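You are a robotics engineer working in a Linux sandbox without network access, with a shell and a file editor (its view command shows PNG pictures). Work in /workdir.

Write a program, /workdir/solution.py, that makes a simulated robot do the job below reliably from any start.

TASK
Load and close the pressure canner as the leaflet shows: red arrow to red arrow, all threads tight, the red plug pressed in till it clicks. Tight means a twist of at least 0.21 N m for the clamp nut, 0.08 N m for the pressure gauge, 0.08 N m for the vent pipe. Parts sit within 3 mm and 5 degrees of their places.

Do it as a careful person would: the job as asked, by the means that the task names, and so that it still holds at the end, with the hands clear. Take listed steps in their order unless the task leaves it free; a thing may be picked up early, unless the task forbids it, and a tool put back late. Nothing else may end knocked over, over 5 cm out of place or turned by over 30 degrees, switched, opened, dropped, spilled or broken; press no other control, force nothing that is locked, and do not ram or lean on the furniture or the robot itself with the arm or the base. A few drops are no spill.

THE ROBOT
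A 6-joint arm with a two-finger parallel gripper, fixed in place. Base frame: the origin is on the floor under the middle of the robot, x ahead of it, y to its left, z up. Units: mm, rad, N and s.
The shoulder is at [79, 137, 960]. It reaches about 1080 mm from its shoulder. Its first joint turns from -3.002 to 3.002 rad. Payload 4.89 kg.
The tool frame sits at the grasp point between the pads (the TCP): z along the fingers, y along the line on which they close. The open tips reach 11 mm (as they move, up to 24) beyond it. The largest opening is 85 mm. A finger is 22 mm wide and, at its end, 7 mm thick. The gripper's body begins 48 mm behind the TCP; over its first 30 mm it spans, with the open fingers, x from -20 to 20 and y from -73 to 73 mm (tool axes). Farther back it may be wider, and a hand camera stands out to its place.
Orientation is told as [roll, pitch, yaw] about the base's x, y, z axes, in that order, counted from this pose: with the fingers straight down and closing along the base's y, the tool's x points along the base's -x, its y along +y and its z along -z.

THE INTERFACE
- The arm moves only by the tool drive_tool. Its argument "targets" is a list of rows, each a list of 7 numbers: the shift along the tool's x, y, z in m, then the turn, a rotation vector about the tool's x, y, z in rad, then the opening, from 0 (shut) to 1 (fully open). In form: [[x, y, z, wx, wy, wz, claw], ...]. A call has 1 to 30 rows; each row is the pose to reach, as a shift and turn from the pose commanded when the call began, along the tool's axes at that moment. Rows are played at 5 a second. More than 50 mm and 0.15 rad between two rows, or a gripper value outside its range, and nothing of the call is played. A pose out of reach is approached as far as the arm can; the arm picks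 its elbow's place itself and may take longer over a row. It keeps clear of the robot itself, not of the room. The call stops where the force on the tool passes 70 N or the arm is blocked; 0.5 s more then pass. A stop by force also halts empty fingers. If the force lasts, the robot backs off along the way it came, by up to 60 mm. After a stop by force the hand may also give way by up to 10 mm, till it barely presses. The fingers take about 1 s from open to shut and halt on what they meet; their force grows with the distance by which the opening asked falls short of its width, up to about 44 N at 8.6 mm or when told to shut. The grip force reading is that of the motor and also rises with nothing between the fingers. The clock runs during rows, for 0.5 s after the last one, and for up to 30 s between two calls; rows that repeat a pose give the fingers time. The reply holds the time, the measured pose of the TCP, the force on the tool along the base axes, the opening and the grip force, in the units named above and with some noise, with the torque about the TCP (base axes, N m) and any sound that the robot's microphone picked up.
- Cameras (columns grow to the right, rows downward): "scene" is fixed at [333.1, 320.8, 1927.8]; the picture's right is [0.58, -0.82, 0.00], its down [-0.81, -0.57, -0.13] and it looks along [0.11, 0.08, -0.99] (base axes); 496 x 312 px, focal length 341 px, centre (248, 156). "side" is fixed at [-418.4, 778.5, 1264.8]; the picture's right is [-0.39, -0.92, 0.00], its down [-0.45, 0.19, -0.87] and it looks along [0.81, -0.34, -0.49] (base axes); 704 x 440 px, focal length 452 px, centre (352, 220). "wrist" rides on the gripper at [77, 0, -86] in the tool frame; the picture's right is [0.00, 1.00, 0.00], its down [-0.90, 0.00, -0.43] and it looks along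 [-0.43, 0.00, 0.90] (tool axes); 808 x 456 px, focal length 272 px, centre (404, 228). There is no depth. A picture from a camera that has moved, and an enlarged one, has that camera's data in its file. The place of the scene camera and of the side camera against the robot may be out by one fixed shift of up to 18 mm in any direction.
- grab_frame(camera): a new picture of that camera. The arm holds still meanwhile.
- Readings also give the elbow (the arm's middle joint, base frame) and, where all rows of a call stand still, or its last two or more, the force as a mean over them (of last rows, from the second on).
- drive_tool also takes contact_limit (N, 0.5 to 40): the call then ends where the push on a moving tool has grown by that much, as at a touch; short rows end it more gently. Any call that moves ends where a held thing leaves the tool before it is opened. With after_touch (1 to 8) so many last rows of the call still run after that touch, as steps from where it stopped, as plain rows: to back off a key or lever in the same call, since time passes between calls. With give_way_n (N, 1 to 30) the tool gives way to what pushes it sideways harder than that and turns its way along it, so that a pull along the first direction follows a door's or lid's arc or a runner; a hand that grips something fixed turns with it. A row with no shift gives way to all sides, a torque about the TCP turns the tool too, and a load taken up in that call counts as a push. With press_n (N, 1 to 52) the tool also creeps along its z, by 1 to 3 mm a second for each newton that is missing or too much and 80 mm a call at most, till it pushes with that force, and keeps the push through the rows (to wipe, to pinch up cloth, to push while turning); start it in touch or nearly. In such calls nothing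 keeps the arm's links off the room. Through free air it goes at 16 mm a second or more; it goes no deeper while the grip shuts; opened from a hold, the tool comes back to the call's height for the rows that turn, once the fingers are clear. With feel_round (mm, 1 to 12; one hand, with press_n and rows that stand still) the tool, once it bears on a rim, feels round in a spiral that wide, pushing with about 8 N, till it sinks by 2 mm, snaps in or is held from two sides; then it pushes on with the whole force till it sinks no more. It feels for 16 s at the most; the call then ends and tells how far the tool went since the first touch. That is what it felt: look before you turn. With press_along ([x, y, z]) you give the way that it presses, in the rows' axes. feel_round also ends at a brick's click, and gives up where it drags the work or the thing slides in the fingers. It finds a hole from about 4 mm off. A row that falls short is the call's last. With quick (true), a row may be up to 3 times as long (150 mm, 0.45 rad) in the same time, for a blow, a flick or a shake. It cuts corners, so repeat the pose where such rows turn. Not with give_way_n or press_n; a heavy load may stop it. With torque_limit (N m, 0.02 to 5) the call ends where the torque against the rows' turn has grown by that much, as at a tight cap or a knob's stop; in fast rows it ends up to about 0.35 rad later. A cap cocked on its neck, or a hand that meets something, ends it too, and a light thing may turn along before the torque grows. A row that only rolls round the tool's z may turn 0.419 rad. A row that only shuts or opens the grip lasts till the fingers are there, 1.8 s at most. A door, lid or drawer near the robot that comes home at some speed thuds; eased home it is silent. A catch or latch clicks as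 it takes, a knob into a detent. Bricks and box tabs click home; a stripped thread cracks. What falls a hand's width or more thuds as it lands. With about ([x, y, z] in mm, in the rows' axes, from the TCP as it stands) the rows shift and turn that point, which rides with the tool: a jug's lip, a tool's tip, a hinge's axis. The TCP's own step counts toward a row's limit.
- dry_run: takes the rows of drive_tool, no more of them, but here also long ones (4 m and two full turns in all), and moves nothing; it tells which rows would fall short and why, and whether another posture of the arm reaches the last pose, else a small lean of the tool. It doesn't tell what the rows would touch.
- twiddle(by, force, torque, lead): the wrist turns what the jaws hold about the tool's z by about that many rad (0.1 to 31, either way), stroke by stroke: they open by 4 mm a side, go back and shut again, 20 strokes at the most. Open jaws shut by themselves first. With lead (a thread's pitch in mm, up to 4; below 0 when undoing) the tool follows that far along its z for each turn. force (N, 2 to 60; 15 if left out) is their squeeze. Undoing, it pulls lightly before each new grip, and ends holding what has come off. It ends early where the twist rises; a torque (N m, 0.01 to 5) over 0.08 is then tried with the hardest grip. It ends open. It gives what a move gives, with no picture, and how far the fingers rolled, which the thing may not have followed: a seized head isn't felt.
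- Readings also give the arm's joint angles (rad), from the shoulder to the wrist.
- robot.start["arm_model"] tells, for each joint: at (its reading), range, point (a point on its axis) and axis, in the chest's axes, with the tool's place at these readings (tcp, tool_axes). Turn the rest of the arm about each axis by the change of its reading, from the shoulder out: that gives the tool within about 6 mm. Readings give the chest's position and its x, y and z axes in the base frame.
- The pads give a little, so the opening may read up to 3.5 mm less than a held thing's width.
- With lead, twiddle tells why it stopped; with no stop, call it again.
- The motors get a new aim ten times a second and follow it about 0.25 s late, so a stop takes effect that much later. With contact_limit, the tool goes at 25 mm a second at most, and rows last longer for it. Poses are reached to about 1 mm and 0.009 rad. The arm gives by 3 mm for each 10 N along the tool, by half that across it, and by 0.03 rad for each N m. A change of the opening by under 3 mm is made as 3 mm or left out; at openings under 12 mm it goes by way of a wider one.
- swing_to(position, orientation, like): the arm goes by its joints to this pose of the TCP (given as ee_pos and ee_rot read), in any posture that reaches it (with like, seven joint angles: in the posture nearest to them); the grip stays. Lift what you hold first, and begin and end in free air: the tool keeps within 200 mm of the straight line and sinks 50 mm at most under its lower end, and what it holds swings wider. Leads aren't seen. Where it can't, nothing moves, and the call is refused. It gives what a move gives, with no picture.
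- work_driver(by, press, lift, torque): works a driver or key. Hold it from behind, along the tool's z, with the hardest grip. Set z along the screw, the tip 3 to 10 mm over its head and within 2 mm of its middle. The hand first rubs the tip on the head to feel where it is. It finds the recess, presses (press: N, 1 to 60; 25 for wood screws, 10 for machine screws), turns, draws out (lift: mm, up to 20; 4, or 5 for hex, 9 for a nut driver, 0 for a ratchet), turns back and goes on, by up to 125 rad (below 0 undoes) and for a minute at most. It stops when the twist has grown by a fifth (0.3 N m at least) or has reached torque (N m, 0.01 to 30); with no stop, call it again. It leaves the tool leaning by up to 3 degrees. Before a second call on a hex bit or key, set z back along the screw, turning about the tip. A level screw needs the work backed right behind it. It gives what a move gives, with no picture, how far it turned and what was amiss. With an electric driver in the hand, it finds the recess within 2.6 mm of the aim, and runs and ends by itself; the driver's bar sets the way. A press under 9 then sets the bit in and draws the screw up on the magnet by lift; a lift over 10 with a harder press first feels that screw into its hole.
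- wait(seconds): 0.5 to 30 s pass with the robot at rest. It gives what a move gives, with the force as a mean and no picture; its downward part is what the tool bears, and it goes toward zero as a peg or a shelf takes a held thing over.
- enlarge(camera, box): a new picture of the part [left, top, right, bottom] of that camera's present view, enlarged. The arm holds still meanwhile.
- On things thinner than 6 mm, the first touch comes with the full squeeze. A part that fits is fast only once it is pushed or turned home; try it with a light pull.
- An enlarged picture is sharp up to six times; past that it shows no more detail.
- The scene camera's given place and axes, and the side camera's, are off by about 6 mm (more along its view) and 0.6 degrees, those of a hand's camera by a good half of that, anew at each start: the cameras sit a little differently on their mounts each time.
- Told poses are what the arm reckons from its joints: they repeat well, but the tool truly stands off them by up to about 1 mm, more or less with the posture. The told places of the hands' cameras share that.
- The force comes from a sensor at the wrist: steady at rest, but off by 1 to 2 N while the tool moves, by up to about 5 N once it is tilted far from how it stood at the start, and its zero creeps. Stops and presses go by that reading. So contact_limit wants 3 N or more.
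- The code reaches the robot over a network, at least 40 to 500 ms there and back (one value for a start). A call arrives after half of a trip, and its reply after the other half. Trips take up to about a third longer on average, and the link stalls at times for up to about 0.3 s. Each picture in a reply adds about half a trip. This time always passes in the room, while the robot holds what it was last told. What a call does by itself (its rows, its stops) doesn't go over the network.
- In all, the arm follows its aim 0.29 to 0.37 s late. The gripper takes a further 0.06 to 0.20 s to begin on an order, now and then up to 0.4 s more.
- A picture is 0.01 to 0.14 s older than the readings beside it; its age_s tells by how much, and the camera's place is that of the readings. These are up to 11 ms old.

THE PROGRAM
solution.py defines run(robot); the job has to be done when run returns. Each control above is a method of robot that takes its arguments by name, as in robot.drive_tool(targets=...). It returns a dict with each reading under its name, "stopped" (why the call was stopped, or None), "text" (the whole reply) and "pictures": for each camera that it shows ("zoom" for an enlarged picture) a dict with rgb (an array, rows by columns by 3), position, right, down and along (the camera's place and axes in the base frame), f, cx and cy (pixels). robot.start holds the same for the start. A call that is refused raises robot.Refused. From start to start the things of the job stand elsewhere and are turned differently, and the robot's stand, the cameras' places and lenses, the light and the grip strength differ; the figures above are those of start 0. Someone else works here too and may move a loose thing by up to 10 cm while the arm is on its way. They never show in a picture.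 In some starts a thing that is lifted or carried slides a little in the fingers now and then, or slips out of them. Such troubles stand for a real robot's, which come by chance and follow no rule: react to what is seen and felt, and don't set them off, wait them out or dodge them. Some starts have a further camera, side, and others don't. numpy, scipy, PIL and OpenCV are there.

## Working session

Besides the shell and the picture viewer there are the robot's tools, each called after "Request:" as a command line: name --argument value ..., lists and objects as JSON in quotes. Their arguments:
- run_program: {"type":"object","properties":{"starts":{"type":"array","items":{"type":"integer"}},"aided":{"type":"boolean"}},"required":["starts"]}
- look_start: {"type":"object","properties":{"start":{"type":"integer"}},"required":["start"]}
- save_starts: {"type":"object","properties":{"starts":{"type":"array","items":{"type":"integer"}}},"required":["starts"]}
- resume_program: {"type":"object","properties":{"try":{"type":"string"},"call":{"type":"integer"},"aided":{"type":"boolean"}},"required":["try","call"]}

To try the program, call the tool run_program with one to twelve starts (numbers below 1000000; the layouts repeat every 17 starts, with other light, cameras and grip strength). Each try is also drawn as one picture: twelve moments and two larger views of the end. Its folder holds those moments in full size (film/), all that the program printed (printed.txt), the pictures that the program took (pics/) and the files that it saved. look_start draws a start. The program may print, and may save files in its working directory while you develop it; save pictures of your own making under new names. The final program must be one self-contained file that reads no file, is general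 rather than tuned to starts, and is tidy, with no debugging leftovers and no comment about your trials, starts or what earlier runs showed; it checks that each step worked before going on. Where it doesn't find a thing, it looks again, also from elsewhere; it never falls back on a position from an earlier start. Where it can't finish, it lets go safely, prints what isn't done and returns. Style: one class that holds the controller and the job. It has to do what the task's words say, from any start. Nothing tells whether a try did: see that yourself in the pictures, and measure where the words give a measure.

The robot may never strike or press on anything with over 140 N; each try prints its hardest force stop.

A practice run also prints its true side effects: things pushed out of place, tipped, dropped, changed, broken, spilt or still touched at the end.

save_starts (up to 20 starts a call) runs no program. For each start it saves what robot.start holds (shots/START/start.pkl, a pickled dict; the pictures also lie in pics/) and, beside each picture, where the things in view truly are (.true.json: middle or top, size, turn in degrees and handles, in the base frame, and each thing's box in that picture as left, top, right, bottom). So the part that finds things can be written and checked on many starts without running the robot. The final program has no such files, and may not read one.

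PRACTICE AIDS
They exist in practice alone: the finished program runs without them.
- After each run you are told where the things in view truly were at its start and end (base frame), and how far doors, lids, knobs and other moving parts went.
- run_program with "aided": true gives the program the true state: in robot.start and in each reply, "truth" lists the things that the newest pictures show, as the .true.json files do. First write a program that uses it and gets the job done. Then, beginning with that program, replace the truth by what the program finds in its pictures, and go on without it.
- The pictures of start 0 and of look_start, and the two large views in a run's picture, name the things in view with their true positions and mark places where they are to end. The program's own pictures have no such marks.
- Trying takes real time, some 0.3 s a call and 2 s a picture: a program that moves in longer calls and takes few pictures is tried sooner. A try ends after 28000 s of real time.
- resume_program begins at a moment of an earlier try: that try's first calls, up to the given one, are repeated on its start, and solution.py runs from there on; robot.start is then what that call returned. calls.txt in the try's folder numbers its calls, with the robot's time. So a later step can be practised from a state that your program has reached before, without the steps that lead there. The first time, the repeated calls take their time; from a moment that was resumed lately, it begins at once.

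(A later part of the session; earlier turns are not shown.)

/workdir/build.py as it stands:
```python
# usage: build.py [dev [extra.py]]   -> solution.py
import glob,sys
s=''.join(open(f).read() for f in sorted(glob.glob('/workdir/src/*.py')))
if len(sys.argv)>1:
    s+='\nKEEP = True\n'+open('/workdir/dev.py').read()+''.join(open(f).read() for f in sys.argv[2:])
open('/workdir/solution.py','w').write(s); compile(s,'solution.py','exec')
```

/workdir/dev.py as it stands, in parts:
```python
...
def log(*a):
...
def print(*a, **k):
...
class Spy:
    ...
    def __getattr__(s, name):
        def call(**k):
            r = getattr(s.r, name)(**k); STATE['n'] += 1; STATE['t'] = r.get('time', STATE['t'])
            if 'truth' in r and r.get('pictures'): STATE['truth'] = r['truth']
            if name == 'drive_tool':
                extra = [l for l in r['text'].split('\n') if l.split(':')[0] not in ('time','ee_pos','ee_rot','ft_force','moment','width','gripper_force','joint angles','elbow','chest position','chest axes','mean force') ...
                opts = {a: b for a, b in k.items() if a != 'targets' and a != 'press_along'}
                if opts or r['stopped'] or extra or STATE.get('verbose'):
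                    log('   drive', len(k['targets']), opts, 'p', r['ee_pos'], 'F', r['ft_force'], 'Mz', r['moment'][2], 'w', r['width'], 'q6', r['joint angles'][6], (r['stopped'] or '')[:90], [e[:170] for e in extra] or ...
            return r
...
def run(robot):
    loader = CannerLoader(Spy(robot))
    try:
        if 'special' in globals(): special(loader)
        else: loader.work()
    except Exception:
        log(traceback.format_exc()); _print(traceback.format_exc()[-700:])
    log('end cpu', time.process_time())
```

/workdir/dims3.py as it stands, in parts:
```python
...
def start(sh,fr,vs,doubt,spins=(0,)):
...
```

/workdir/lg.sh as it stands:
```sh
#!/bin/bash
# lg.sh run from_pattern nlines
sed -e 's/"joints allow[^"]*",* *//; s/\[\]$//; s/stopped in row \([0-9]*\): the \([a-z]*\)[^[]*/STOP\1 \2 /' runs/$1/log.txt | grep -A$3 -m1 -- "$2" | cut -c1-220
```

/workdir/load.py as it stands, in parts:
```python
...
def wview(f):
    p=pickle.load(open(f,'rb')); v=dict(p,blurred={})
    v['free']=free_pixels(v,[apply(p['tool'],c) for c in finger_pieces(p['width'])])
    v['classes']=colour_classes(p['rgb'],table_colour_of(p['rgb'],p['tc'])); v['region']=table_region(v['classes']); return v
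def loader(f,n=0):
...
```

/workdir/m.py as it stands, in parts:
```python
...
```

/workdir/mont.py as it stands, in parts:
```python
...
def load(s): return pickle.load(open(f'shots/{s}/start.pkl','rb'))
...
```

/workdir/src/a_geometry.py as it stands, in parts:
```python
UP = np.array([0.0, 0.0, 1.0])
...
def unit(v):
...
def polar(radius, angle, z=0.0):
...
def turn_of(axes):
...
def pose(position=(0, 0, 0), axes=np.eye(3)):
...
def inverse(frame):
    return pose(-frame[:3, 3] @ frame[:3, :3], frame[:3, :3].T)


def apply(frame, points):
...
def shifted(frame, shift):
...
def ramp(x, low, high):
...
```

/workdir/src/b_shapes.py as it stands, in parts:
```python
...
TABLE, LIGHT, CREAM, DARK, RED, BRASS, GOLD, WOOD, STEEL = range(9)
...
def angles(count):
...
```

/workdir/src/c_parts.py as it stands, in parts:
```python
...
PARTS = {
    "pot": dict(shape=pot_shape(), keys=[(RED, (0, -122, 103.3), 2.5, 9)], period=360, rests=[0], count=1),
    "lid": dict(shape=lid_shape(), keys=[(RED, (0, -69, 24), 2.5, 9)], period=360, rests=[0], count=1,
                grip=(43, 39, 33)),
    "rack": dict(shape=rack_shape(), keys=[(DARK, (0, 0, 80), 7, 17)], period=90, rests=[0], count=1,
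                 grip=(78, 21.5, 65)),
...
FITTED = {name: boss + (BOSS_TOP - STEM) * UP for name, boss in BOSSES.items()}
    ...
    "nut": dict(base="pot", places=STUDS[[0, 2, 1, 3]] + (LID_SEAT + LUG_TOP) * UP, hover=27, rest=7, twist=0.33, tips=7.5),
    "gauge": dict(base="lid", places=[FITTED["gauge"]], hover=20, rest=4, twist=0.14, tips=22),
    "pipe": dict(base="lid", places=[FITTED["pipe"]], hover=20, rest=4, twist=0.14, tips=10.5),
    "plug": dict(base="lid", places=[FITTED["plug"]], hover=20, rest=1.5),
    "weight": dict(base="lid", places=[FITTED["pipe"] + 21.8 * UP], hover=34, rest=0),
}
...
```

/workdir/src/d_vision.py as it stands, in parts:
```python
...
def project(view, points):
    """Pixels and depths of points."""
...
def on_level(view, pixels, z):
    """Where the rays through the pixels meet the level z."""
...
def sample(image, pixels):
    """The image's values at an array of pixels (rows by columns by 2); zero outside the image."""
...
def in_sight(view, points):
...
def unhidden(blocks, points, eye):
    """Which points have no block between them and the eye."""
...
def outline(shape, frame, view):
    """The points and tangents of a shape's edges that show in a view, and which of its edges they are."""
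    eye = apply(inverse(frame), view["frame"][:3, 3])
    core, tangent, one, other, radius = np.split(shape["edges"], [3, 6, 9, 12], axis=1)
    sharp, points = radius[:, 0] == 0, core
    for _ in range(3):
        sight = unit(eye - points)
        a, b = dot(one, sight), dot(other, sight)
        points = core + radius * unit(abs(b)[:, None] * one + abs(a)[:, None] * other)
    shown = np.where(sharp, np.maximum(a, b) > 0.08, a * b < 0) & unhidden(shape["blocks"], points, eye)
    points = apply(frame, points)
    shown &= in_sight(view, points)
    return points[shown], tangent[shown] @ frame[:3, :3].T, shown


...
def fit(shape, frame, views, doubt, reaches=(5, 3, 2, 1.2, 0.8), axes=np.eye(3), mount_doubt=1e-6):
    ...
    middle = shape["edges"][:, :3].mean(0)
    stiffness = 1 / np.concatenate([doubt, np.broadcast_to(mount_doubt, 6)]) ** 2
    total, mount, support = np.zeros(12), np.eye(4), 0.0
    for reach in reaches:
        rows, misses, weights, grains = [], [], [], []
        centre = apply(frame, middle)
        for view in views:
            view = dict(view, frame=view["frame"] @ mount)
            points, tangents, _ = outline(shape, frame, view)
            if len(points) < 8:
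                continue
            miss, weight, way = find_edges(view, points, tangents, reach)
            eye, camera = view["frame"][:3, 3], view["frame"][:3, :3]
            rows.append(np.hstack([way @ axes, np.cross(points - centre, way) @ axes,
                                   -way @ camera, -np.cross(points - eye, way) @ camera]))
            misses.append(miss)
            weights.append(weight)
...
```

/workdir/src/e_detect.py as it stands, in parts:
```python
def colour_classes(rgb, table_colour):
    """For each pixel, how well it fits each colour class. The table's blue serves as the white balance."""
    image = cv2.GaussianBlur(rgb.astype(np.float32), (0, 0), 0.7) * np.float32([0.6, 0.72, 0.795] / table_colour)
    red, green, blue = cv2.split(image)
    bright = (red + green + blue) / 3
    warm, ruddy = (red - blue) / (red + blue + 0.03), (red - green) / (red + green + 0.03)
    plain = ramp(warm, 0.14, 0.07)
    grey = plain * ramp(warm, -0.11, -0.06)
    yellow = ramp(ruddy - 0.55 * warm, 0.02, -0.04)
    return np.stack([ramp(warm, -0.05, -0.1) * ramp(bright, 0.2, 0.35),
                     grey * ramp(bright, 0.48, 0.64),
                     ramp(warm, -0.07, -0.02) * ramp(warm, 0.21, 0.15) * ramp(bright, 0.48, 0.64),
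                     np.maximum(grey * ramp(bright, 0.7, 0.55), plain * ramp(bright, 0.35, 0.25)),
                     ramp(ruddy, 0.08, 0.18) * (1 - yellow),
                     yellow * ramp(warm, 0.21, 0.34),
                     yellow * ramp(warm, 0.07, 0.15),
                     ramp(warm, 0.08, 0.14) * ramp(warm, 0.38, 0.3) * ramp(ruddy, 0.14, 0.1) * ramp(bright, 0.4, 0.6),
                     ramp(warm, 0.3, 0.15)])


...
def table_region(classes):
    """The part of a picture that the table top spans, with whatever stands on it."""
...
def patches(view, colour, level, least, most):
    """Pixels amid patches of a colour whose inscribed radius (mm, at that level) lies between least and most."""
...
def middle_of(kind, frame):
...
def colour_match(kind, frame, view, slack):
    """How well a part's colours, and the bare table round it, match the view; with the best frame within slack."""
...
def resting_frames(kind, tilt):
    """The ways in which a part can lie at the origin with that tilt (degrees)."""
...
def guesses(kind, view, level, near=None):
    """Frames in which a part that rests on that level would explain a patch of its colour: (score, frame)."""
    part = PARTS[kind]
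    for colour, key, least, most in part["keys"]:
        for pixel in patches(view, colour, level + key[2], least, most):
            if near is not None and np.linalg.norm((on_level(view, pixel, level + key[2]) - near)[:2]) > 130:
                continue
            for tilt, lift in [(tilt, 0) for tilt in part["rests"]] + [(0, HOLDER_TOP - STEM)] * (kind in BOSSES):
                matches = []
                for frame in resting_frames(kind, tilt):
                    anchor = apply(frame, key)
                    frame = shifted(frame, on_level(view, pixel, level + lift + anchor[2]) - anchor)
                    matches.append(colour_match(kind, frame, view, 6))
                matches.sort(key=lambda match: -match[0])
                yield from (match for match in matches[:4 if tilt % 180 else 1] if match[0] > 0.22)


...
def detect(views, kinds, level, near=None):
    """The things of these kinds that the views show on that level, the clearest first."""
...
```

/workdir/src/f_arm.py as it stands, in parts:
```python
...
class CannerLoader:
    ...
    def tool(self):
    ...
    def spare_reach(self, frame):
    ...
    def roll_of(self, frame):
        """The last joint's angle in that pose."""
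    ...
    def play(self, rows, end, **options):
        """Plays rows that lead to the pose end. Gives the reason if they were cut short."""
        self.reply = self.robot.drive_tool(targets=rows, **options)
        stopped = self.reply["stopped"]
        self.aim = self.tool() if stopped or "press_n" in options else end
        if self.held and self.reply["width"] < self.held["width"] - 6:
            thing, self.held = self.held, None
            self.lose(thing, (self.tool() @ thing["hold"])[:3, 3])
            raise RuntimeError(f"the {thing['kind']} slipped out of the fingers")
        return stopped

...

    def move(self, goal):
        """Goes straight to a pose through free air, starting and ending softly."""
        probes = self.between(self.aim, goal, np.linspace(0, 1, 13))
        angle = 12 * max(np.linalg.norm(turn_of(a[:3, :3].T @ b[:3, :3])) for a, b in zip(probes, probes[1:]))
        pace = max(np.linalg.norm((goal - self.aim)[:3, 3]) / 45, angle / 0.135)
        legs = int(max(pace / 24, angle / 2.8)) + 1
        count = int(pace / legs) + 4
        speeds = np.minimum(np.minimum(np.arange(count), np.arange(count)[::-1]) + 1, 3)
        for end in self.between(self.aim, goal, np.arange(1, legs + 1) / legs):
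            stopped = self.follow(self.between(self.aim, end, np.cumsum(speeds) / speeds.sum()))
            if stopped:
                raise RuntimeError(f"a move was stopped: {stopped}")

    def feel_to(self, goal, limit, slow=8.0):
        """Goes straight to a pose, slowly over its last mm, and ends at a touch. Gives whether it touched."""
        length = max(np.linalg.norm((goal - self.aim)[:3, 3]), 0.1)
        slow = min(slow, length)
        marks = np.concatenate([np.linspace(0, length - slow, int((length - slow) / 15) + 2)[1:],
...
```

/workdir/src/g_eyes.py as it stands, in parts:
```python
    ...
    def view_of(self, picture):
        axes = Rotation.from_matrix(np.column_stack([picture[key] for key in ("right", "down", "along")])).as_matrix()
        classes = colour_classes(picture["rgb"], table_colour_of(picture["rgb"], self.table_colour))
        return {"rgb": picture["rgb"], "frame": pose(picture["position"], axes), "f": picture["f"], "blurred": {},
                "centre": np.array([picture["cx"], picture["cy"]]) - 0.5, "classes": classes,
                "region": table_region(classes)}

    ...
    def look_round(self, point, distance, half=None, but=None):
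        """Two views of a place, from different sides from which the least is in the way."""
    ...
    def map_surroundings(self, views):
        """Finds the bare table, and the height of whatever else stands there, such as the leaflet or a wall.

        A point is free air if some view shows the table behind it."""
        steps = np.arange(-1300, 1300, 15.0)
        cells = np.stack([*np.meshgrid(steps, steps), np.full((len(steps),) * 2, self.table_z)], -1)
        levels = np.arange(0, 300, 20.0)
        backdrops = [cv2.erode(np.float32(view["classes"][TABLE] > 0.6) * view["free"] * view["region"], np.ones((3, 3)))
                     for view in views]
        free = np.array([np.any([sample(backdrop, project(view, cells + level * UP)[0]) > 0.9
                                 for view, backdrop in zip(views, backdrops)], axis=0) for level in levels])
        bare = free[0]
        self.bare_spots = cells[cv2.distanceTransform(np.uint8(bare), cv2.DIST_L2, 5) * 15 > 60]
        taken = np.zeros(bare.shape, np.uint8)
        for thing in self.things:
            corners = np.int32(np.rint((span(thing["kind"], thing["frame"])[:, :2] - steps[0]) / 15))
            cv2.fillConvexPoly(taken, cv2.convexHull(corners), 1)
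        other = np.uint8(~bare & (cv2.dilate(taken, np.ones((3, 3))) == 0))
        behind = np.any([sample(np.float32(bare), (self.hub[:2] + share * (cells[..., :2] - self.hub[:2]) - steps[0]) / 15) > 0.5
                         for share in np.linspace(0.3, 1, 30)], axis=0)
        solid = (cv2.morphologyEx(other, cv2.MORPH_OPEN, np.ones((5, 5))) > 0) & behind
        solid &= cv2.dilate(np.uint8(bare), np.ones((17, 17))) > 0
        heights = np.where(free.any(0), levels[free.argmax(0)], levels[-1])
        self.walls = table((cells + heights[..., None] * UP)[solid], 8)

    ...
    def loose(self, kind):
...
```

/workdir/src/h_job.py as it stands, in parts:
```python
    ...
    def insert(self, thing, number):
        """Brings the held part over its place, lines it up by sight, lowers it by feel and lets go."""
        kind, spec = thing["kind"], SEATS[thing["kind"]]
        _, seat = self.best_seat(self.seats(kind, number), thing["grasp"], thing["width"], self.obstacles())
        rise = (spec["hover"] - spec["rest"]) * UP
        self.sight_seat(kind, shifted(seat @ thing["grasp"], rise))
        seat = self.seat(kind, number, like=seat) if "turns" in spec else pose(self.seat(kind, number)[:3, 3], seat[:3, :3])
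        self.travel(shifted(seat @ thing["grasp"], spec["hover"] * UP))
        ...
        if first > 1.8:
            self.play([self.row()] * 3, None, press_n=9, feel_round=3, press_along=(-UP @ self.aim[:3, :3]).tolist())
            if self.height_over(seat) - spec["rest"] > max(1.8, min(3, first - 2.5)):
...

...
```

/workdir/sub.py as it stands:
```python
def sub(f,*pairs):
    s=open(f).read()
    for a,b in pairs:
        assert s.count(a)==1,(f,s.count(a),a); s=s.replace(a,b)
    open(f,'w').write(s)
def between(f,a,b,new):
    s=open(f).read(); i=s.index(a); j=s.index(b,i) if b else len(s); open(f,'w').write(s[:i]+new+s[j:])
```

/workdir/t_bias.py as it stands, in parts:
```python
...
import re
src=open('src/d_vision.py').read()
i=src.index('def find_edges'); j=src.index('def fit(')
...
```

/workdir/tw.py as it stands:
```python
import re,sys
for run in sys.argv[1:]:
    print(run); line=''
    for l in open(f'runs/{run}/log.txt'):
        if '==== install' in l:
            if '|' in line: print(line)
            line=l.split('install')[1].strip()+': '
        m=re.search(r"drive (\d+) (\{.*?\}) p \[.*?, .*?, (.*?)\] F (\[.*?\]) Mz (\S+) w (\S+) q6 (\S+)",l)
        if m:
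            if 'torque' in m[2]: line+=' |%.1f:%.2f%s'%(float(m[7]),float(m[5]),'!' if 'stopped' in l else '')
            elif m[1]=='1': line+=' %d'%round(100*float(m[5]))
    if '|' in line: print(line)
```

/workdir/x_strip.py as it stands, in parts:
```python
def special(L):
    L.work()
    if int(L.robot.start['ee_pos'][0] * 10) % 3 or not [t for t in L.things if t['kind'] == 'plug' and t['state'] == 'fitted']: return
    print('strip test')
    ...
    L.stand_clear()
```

```bash
cd /workdir && python tw.py 009_start14 && cat > t_prof.py <<'E'
from load import *
import cProfile,pstats,resource,sys
run,n='009_start14',14
L=loader(glob.glob(f'runs/{run}/s*rack0.pkl')[0],n)
fs=sorted(glob.glob(f'runs/{run}/w0[0-3]*.pkl')); k=int(glob.glob(f'runs/{run}/s*rack0.pkl')[0].split('/')[-1][1:4])
views=[wview(f) for f in fs if int(f[-7:-4])<=k][1:-5]
for v in views: v['frame']=v['frame']@L.mount
print(resource.getrusage(0).ru_maxrss/1e3)
p=cProfile.Profile(); p.enable()
r=detect(views,[k for k in PARTS if k!='pot'],L.table_z)
p.disable(); print(resource.getrusage(0).ru_maxrss/1e3, [len(v['blurred']) for v in views], time.process_time())
print([(t['kind'],round(float(t['score']),2)) for t in r])
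pstats.Stats(p).sort_stats('tottime').print_stats(12)
E
python t_prof.py | cut -c1-400 | grep -v "^$"
```

```text
009_start14
nut 0:  |2.9:0.00 |2.9:0.04 |2.9:0.04 |2.9:0.01 |2.9:0.04 |2.9:0.00 |1.4:-0.04!
nut 1:  |2.9:0.01 |2.9:0.01 |2.9:0.00 |2.9:0.02 |2.9:0.01 |2.9:0.00 |0.7:-0.17! |-2.5:0.01!
nut 2:  |2.9:0.02 |2.9:-0.01 |2.9:0.04 |2.9:0.01 |2.9:0.00 |2.9:0.00 |1.5:0.00!
nut 3:  |2.9:0.02 |2.9:0.01 |2.9:0.01 |2.9:0.00 |2.9:-0.01 |2.9:0.00 |1.2:-0.03!
gauge 0:  |2.9:-0.01 |-0.5:-0.02! |2.9:0.01 |2.9:0.01 |-1.9:0.02!
pipe 0:  |2.9:0.02 |2.9:0.02 |2.9:0.02 |0.4:-0.09!
343.0
343.0 [1, 1, 1, 1, 1, 1, 1] 49.956908326
[('plug', 0.97), ('weight', 0.87), ('nut', 0.85), ('nut', 0.83), ('nut', 0.82), ('nut', 0.82), ('rack', 0.8), ('lid', 0.8), ('gauge', 0.67), ('holder', 0.66), ('jar', 0.57), ('jar', 0.57), ('jar', 0.51), ('jar', 0.51), ('pipe', 0.42)]
         21441973 function calls (21434148 primitive calls) in 47.952 seconds
   Ordered by: internal time
   List reduced from 216 to 12 due to restriction <12>
   ncalls  tottime  percall  cumtime  percall filename:lineno(function)
    32307    4.939    0.000   26.838    0.001 all:526(colour_match)
   679718    3.708    0.000    3.708    0.000 {method 'reduce' of 'numpy.ufunc' objects}
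    64572    2.941    0.000    4.990    0.000 all:543(look_up)
    40132    2.824    0.000    7.009    0.000 all:350(unhidden)
     7825    1.634    0.000    6.863    0.001 all:377(find_edges)
    48700    1.610    0.000    1.610    0.000 {remap}
    97699    1.411    0.000    1.411    0.000 all:318(project)
    63959    1.206    0.000    1.627    0.000 all:325(on_level)
```

```bash
cd /workdir && ./lg.sh 009_start14 "#528    height" 16 | cut -c1-170; sed -n '536,552p' runs/009_start14/calls.txt | cut -c1-200; python m.py v/a.png 2 1 runs/009_start14/o532_insp.jpg runs/009_start14/o575_insp.jpg runs/009_start14/o594_hold.jpg runs/009_start14/o449_canpot.jpg
```

```text
1403.4 #528    height over seat 2.5 off [0.25 0.65]
1409.4 #532 inspect sup 0.66 d [ 0.2 -0.5 -0.1] tilt 3.4 dyaw -0.1 ERR [ 0.6 -1.5 -0.6] tilt 2/0 yaw -9/-146
1422.5 #535    drive 9 {'contact_limit': 6} p [570.3, 549.7, 905.0] F [0.0, -0.3, 0.5] Mz -0.01 w 60.0 q6 -2.859  
1429.7 #537    drive 15 {'torque_limit': 0.06300000000000001} p [569.9, 550.5, 904.5] F [0.1, 4.0, 2.5] Mz -0.01 w 44.8 q6 2.894  
1441.3 #541    drive 13 {'torque_limit': 0.06300000000000001} p [570.6, 550.9, 904.0] F [0.5, 0.4, 0.4] Mz -0.02 w 44.8 q6 -0.473 STOP6 torque 
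1455.4 #550 tighten False zero -0.010 last 0.320
1468.0 #555    drive 12 {'torque_limit': 0.06300000000000001} p [570.1, 550.6, 902.4] F [2.7, 2.1, 2.4] Mz 0.01 w 44.4 q6 2.878  
1481.1 #559    drive 13 {'torque_limit': 0.06300000000000001} p [570.4, 550.9, 900.5] F [2.8, 3.9, -0.5] Mz 0.01 w 44.8 q6 2.887  
1491.2 #563    drive 13 {'torque_limit': 0.06300000000000001} p [570.0, 550.0, 900.2] F [-0.7, -2.0, 0.8] Mz 0.02 w 44.8 q6 -1.869 STOP3 torque 
1504.7 #571 tighten True zero -0.009 last 0.143
1511.3 #575 inspect sup 0.74 d [ 1.1 -1.  -0.1] tilt 3.3 dyaw 0.0 ERR [ 0.3 -0.8 -1.6] tilt 2/0 yaw -9/-142
1511.3 #575 ==== install pipe 0
1516.7 #576    drive 14 {} p [907.2, 297.7, 940.5] F [0.4, -0.2, 0.6] Mz -0.02 w 85.2 q6 -0.838  ['out of reach, approached as far as the arm can: row 13 (row 13: joint 3
1524.0 #580 register pipe 0.60 [920 223 740] t65 ERR [-0.1 -1.2 -1.2] tilt 65/65 yaw -128/-25
1524.0 #580 plan lean 39 tilt 25 roll 0.6 w 23 open 33 at [-7.7 13.2 30.1]
1532.4 #583 pregrasp sup 0.72 d [-0.4 -0.7  0. ] tilt 1.8 dyaw -1.8 col 0.95 ERR [-0.2 -1.3 -1.2] tilt 65/65 yaw -130/-25
1539.1 #585    drive 8 {'contact_limit': 6} p [900.9, 231.8, 765.6] F [0.7, -0.9, 1.6] Mz 0.02 w 32.8 q6 0.592  
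536 1425.3 s drive_tool
537 1429.7 s drive_tool
538 1432.0 s drive_tool
539 1436.0 s drive_tool
540 1438.1 s drive_tool
541 1441.3 s drive_tool
542 1443.2 s drive_tool
543 1444.8 s drive_tool
544 1446.3 s drive_tool
545 1447.8 s drive_tool
546 1449.4 s drive_tool
547 1450.9 s drive_tool
548 1452.4 s drive_tool
549 1453.9 s drive_tool
550 1455.4 s drive_tool
551 1457.5 s drive_tool
552 1459.6 s drive_tool
```

View /workdir/v/a.png

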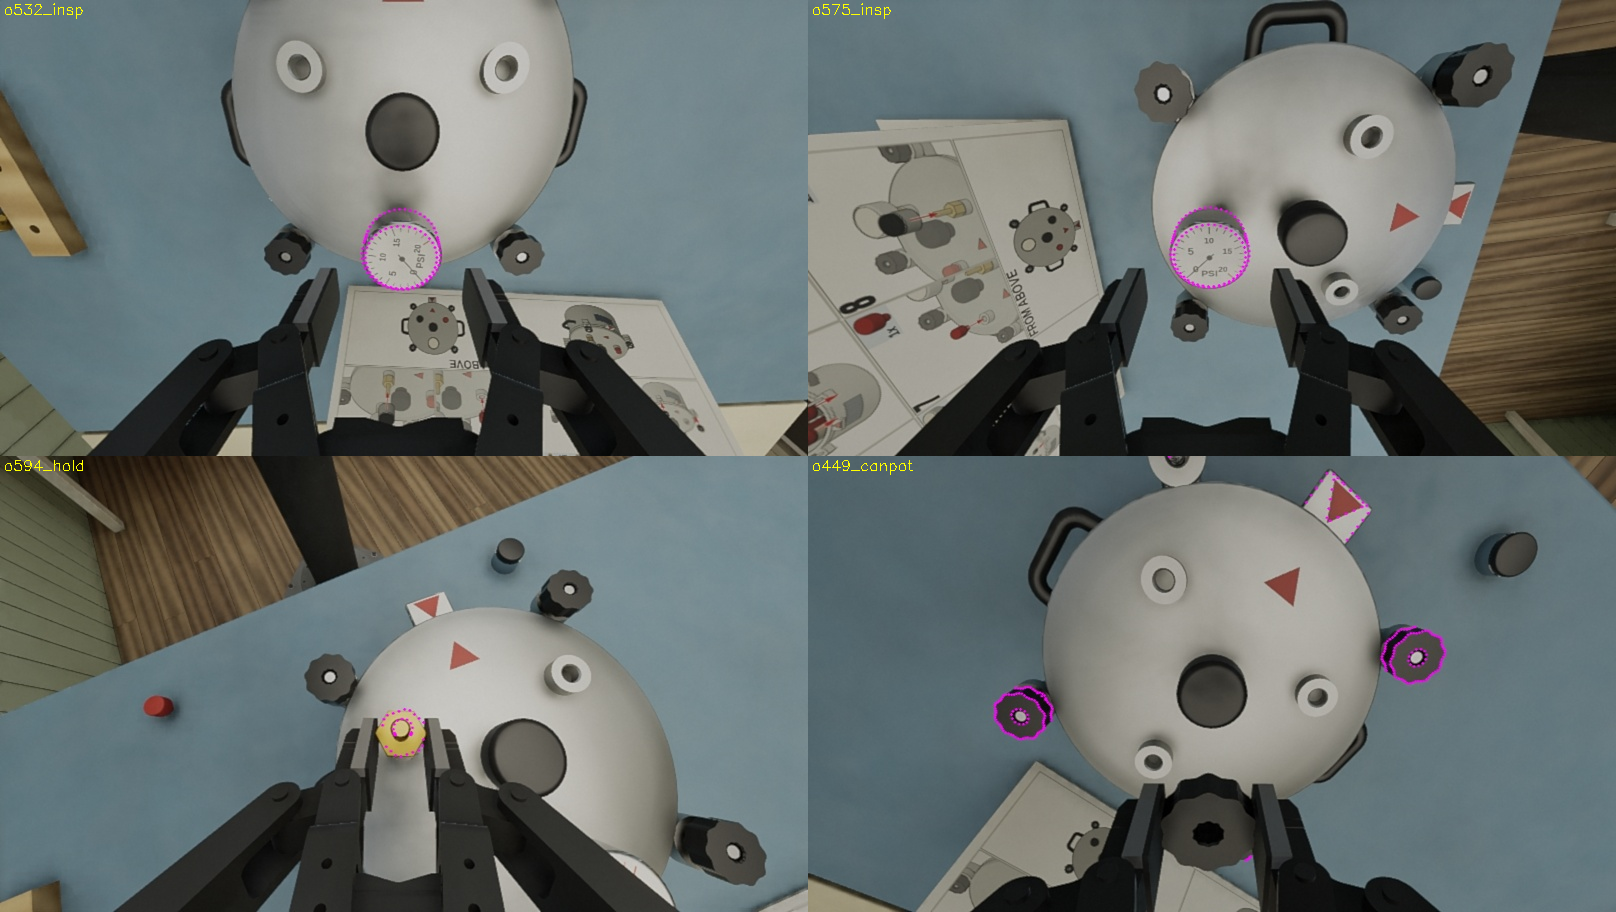

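```bash
cd /workdir && cat > leaf.py <<'E'
from load import *
import sys
def rectify(run, files):
    best=None
    for f in files:
        v=wview(f); ts=[t for t in v['truth'] if t['name']=='leaflet']
        if not ts: continue
        t=ts[0]; c=np.array(t['centre']); yaw=np.radians(t['yaw'])
        right=polar(1,yaw); back=polar(1,yaw+np.pi/2)
        if back@(c-np.array([79,137,0]))<0: right,back=-right,-back
        up=unit(UP*np.cos(0.35)+back*np.sin(0.35))
        u,w=np.meshgrid(np.linspace(-240,240,760),np.linspace(170,-170,540))
        P=c+u[...,None]*right+w[...,None]*up
        px,d=project(v,P); ok=sample(v['free'],px)
        n=np.cross(right,up); sight=v['frame'][:3,3]-c
        q=ok.mean()**4*abs(unit(sight)@n)*v['f']/np.linalg.norm(sight)
        if best is None or q>best[0]: best=(q,f,cv2.remap(v['rgb'],px.astype(np.float32),None,cv2.INTER_CUBIC))
    return best
for run in sys.argv[1:]:
    fs=sorted(glob.glob(f'runs/{run}/w*.pkl'))[:60]
    b=rectify(run,fs)
    if b: print(run,b[:2]); cv2.imwrite(f'v/leaf_{run}.png',b[2][:,:,::-1])
E
python leaf.py 009_start14 008_start1 008_start2 008_start4 && python m.py v/a.png 2 1 v/leaf_009_start14.png v/leaf_008_start1.png v/leaf_008_start2.png v/leaf_008_start4.png; ls v | head -80 | tr '\n' ' '
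```

```text
009_start14 (np.float64(0.2685836857693699), 'runs/009_start14/w015.pkl')
008_start1 (np.float64(0.25405250091868536), 'runs/008_start1/w015.pkl')
008_start2 (np.float64(0.1794277037868872), 'runs/008_start2/w015.pkl')
008_start4 (np.float64(0.224170603855774), 'runs/008_start4/w015.pkl')
a.png b.png c.png cls0.png cls10.png cls11.png cls14.png leaf_008_start1.png leaf_008_start2.png leaf_008_start4.png leaf_009_start14.png scene0.png scene1.png th0.pkl th10.pkl th11.pkl th14.pkl 
```

View /workdir/v/a.png

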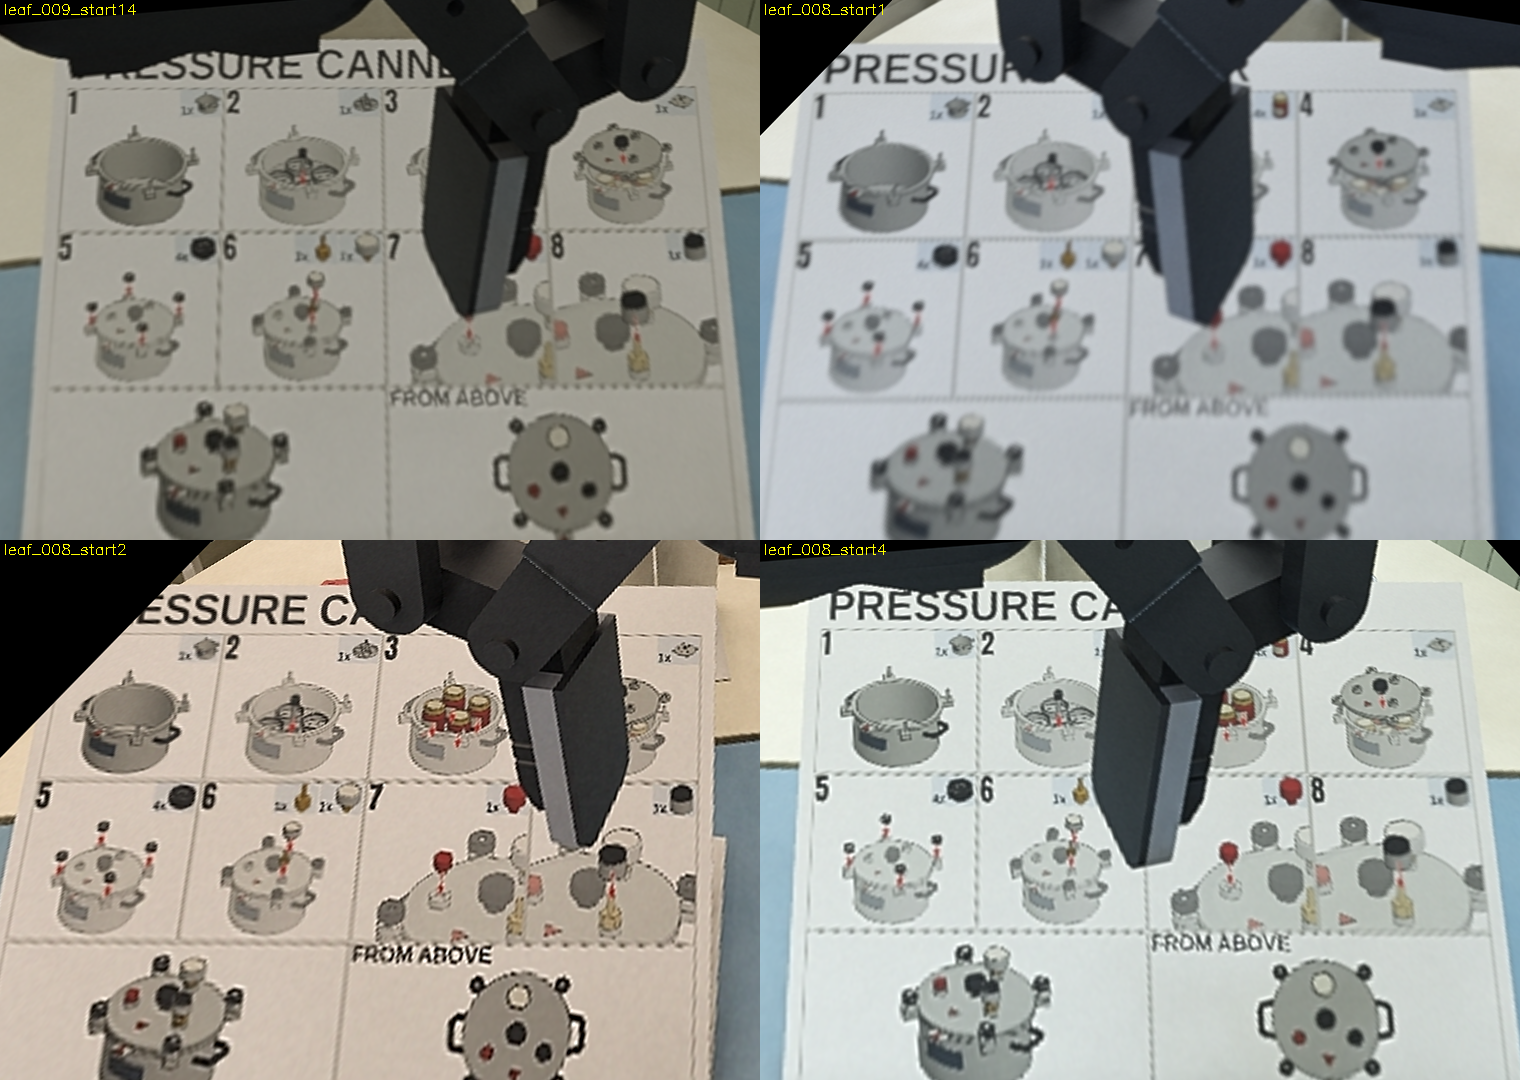

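```bash
cd /workdir && python - <<'E'
from sub import *
sub('src/a_geometry.py',('    return pose(-frame[:3, 3] @ frame[:3, :3], frame[:3, :3].T)','    return np.linalg.inv(frame)'))
sub('src/e_detect.py',('''                     ramp(warm, 0.3, 0.15)])''','''                     ramp(warm, 0.3, 0.15)], dtype=np.float16)'''),
('''                matches = []
                for frame in resting_frames(kind, tilt):
                    anchor = apply(frame, key)
                    frame = shifted(frame, on_level(view, pixel, level + lift + anchor[2]) - anchor)
                    matches.append(colour_match(kind, frame, view, 6))
                matches.sort(key=lambda match: -match[0])
                yield from (match for match in matches[:4 if tilt % 180 else 1] if match[0] > 0.22)
''','''                frames = resting_frames(kind, tilt)
                spot = on_level(view, pixel, level + lift + apply(frames[0], key)[2])
                frames = [shifted(frame, spot - apply(frame, key)) for frame in frames]
                if tilt % 180 and max(colour_match(kind, frame, view, 6)[0] for frame in frames[::4]) < 0.13:
                    continue
                matches = sorted((colour_match(kind, frame, view, 6) for frame in frames), key=lambda match: -match[0])
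                yield from (match for match in matches[:4 if tilt % 180 else 1] if match[0] > 0.22)
'''))
sub('src/c_parts.py',('''    "gauge": dict(base="lid", places=[FITTED["gauge"]], hover=20, rest=4, twist=0.14, tips=22),
    "pipe": dict(base="lid", places=[FITTED["pipe"]], hover=20, rest=4, twist=0.14, tips=10.5),
''','''    "pipe": dict(base="lid", places=[FITTED["pipe"]], hover=20, rest=4, twist=0.14, tips=10.5),
    "gauge": dict(base="lid", places=[FITTED["gauge"]], hover=20, rest=4, twist=0.14, tips=22),
'''))
sub('src/d_vision.py',('''    shown = np.where(sharp, np.maximum(a, b) > 0.08, a * b < 0) & unhidden(shape["blocks"], points, eye)
    points = apply(frame, points)
    shown &= in_sight(view, points)
    return points[shown], tangent[shown] @ frame[:3, :3].T, shown
''','''    shown = np.where(sharp, np.maximum(a, b) > 0.08, a * b < 0) & in_sight(view, apply(frame, points))
    shown[shown] = unhidden(shape["blocks"], points[shown], eye)
    return apply(frame, points[shown]), tangent[shown] @ frame[:3, :3].T
'''),('show in a view, and which of its edges they are."""','show in a view."""'),('points, tangents, _ = outline','points, tangents = outline'))
sub('dev.py',("if opts or r['stopped'] or extra or","if opts or r['stopped'] or extra or len(k['targets']) == 1 or"),("log('end cpu', time.process_time())","import resource; log('end cpu', time.process_time(), 'MB', resource.getrusage(0).ru_maxrss // 1000)"))
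E
cat >> t_prof.py <<'E'
import collections
c=collections.Counter()
for kind in PARTS:
    for v in views:
        for colour,key,least,most in PARTS[kind]['keys']: c[kind,colour]+=len(patches(v,colour,735+key[2],least,most))
print(c)
E
python t_prof.py | cut -c1-400 | grep -v "^$" | sed -n '1,4p;$p'; grep -h "out of reach" runs/009_start14/log.txt | cut -c1-400
```

```text
253.62
253.62 [1, 1, 1, 1, 1, 1, 1] 38.927111347
[('plug', 0.97), ('weight', 0.87), ('nut', 0.85), ('nut', 0.83), ('nut', 0.82), ('nut', 0.82), ('rack', 0.8), ('lid', 0.8), ('gauge', 0.67), ('holder', 0.66), ('jar', 0.57), ('jar', 0.57), ('jar', 0.51), ('jar', 0.51), ('pipe', 0.42)]
         22409071 function calls (22397140 primitive calls) in 37.583 seconds
Counter({('weight', 3): 561, ('gauge', 1): 276, ('nut', 3): 182, ('jar', 2): 124, ('rack', 3): 100, ('lid', 4): 70, ('pot', 4): 64, ('gauge', 5): 59, ('plug', 4): 39, ('holder', 7): 37, ('jar', 4): 24, ('pipe', 5): 24})
1516.7 #576    drive 14 {} p [907.2, 297.7, 940.5] F [0.4, -0.2, 0.6] Mz -0.02 w 85.2 q6 -0.838  ['out of reach, approached as far as the arm can: row 13 (row 13: joint 3 at its end (1 is at the shoulder); short by 27.0 mm and 0.07 rad)']
```

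```bash
cd /workdir && python - <<'E'
from load import *
L=loader('runs/009_start14/s575_pipe0.pkl',14)
L.reply=dict(L.reply)
def mv(goal):
    print('move',goal[:3,3],goal[:3,2],'roll %.2f'%L.roll_of(goal),'spare',[int(L.spare_reach(f)) for f in L.between(L.aim,goal,np.linspace(0,1,8))]); L.aim=goal
L.move=mv; L.look=lambda *a:None; L.past_load=lambda v:v
t=L.loose('pipe')[0]; m=middle_of('pipe',t['frame']); L.opening=85
print(L.aim[:3,3],L.hub,L.arm_length,L.hand_length,L.side_offset,L.wrist_offset)
L.look_round(m,242,55,but=t)
for n in (578,580):
    try:
        v=pickle.load(open(f'runs/009_start14/w{n}.pkl','rb')); print(v['tool'][:3,3],v['tool'][:3,2],L.spare_reach(v['tool']))
    except Exception as e: print(e)
print(L.robot.start['arm_model'])
E
```

```text
[569.95 549.94 940.2 ] [ 60.2   0.  960. ] 817.0106688774736 242.06378999999998 133.5409 99.97694000000004
move [906.67 235.48 940.2 ] [ 0.  0. -1.] roll -0.70 spare [142, 139, 131, 117, 99, 76, 48, 17]
move [906.67 235.48 893.84] [ 0.  0. -1.] roll -0.70 spare [17, 18, 20, 22, 24, 25, 27, 28]
move [907.88 228.61 893.84] [ 0.  0. -1.] roll 0.70 spare [28, 28, 28, 28, 29, 29, 29, 29]
[907.  298.1 893.7] [ 0.  0. -1.] 10.99972643585079
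[910.4 291.1 893.2] [ 0.01  0.   -1.  ] 11.137257978356274
{'at': [0.35116, -0.1323, 0.0, 1.94203, 1.80938, 1.57272, 0.35011], 'range': [[-2.96706, 2.96706], [-1.65806, 1.95477], [0.0, 0.0], [0.03491, 2.86234], [-1.15192, 4.76475], [-2.96706, 2.96706], [-3.05433, 3.05433]], 'point': [[60.0, 0.0, 0.0], [12.5, 129.6, 0.0], [12.5, 129.6, 0.0], [5.0, -12.7, 421.3], [362.6, 118.3, 328.5], [318.9, 237.6, 328.5], [412.8, 271.8, 228.4]], 'axis': [[0.0, 0.0, 1.0], [-0.344, 0.939, 0.0], [0.0, 0.0, 0.0], [-0.344, 0.939, 0.0], [0.344, -0.939, 0.0], [-0.939, -0.344, 0.0004], [0.0003, -0.0019, -1.0]], 'slides': [False, False, False, False, False, False, False], 'tcp': [412.9, 271.5, 86.4], 'tool_axes': [[-1.0, -0.0011, -0.0003], [-0.0011, 1.0, -0.0019], [0.0003, -0.0019, -1.0]]}
```

```bash
cd /workdir && python - <<'E'
from load import *
for run in ('009_start14','008_start1'):
  for f in sorted(glob.glob(f'runs/{run}/s*.pkl')):
    n=f.split('/')[-1][1:4]; s=pickle.load(open(f,'rb'))
    if not os.path.exists(f'runs/{run}/w{n}.pkl'): continue
    v=pickle.load(open(f'runs/{run}/w{n}.pkl','rb')); d=inverse(s['aim'])@v['tool']
    print(f.split('/')[-1][1:-4],d[:3,3],turn_of(d[:3,:3]),end=' | ')
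  print()
E
sed -n '563,577p' runs/009_start14/calls.txt | tr '\n' ';'
```

```text
035_rack0 [ 0.77 -0.17 -0.06] [ 0. -0. -0.] | 058_jar0 [-0.02 -0.58  0.59] [-0. -0.  0.] | 081_jar1 [-0.31 -0.19  0.59] [-0.  0.  0.] | 106_jar2 [0.43 0.3  0.1 ] [-0.  0.  0.] | 130_jar3 [-0.2 -0.3  0.6] [-0. -0.  0.] | 153_lid0 [ 0.18 -0.19 -0.2 ] [0. 0. 0.] | 177_nut0 [ 0.66 -0.17 -0.68] [0. 0. 0.] | 268_nut1 [ 0.52 -0.78  0.1 ] [ 0.   -0.   -0.06] | 357_nut2 [-0.1   0.23  0.2 ] [-0.    0.   -0.05] | 433_nut3 [ 0.33 -0.37  0.3 ] [-0.   -0.   -0.12] | 507_gauge0 [ 0.94 -0.49  0.8 ] [ 0.01  0.   -0.02] | 575_pipe0 [-0.05 -0.43 -0.5 ] [ 0.    0.   -0.11] | 636_plug0 [0.3  0.22 0.7 ] [-0.   -0.   -0.01] | 
033_rack0 [-0.32  0.57  0.18] [ 0.  0. -0.] | 056_jar0 [-0.24  0.15  0.2 ] [-0. -0. -0.] | 076_jar1 [0.28 0.08 0.1 ] [ 0. -0. -0.] | 096_jar2 [0.47 0.39 0.6 ] [-0. -0. -0.] | 117_jar3 [ 0.75  0.27 -0.09] [-0. -0.  0.] | 137_lid0 [-0.34 -0.49  0.5 ] [ 0. -0. -0.] | 160_nut0 [ 0.27 -0.05  0.3 ] [-0.   -0.   -0.01] | 271_nut1 [-0.18 -0.27  0.  ] [-0.  0. -0.] | 477_nut2 [-0.23 -0.01  0.2 ] [-0.  0. -0.] | 560_nut3 [-0.23 -0.06 -0.3 ] [-0.   -0.   -0.01] | 641_gauge0 [-0.34 -0.17 -0.3 ] [-0.    0.   -0.01] | 701_pipe0 [ 0.11  0.29 -0.6 ] [-0.  0. -0.] | 764_plug0 [-0.35 -0.18 -0.6 ] [ 0. -0. -0.] | 
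563 1491.2 s drive_tool;564 1493.0 s drive_tool;565 1494.5 s drive_tool;566 1496.9 s drive_tool;567 1498.4 s drive_tool;568 1499.9 s drive_tool;569 1501.4 s drive_tool;570 1503.0 s wait;571 1504.7 s wait;572 1507.4 s drive_tool;573 1509.5 s drive_tool;574 1511.3 s drive_tool;575 1511.9 s grab_frame;576 1516.7 s drive_tool;577 1519.0 s drive_tool;
```

```bash
cd /workdir && python - <<'E'
from sub import *
sub('src/f_arm.py',('''        stopped = self.reply["stopped"]
        self.aim = self.tool() if stopped or "press_n" in options else end
''','''        stopped, lag = self.reply["stopped"], inverse(end) @ self.tool()
        astray = (np.linalg.norm(lag[:3, 3]) > 2 + 0.3 * np.linalg.norm(self.reply["ft_force"])
                  or np.linalg.norm(turn_of(lag[:3, :3])) > 0.015 + 0.04 * np.linalg.norm(self.reply["moment"]))
        self.aim = self.tool() if stopped or astray or "press_n" in options else end
'''),('''    def move(self, goal):
''','''    def move(self, goal, tries=3):
'''),('''                raise RuntimeError(f"a move was stopped: {stopped}")
''','''                raise RuntimeError(f"a move was stopped: {stopped}")
        if np.abs(self.aim - goal).max() > 0.012:
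            if tries == 1:
                raise RuntimeError("the arm does not get where it is sent")
            self.move(goal, tries - 1)
'''))
s=open('src/h_job.py').read().replace(', None, press_n',', self.aim, press_n'); open('src/h_job.py','w').write(s)
sub('src/e_detect.py',('''            if near is not None and np.linalg.norm((on_level(view, pixel, level + key[2]) - near)[:2]) > 130:
                continue
''','''            spot = on_level(view, pixel, level + key[2])
            ring = project(view, spot + polar(2 * most + 10, angles(24)))[0]
            if sample(view["bare"], ring[None]).mean() < 0.15 * (kind != "rack"):
                continue
            if near is not None and np.linalg.norm((spot - near)[:2]) > 130:
                continue
'''))
sub('src/g_eyes.py',('''                "region": table_region(classes)}''','''                "bare": np.float32(classes[TABLE] > 0.6), "region": table_region(classes)}'''),
 ('np.float32(view["classes"][TABLE] > 0.6) * view["free"]','view["bare"] * view["free"]'))
sub('load.py',("v['region']=table_region","v['bare']=np.float32(v['classes'][TABLE]>0.6); v['region']=table_region"))
E
python t_prof.py | cut -c1-400 | grep -v "^$" | sed -n '1,4p'
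```

```text
272.064
272.064 [1, 1, 1, 1, 1, 1, 1] 37.468201889
[('plug', 0.97), ('weight', 0.87), ('nut', 0.85), ('nut', 0.83), ('nut', 0.82), ('nut', 0.82), ('rack', 0.8), ('gauge', 0.67), ('holder', 0.66), ('jar', 0.57), ('jar', 0.57), ('jar', 0.51), ('jar', 0.51), ('pipe', 0.42)]
         19690396 function calls (19679502 primitive calls) in 36.090 seconds
```

```bash
cd /workdir && python - <<'E'
from sub import *
sub('src/e_detect.py',('''            spot = on_level(view, pixel, level + key[2])
            ring = project(view, spot + polar(2 * most + 10, angles(24)))[0]
            if sample(view["bare"], ring[None]).mean() < 0.15 * (kind != "rack"):
                continue
            if near is not None and np.linalg.norm((spot - near)[:2]) > 130:
''','''            if near is not None and np.linalg.norm((on_level(view, pixel, level + key[2]) - near)[:2]) > 130:
'''))
sub('src/g_eyes.py',('''                "bare": np.float32(classes[TABLE] > 0.6), "region": table_region(classes)}''','''                "region": table_region(classes)}'''),
 ('view["bare"] * view["free"]','np.float32(view["classes"][TABLE] > 0.6) * view["free"]'))
E
sed -i 's/% 3 or not/% 2 or not/' x_strip.py; rm -rf runs/009_start{0,3,5,6,7,9,10,11,13}; python build.py dev x_strip.py
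(while true; do echo $(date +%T) $(free -m | awk '/Mem/{print $3}') >> /tmp/mem.log; sleep 20; done) >/dev/null 2>&1 &
```

```text
(no output)
```

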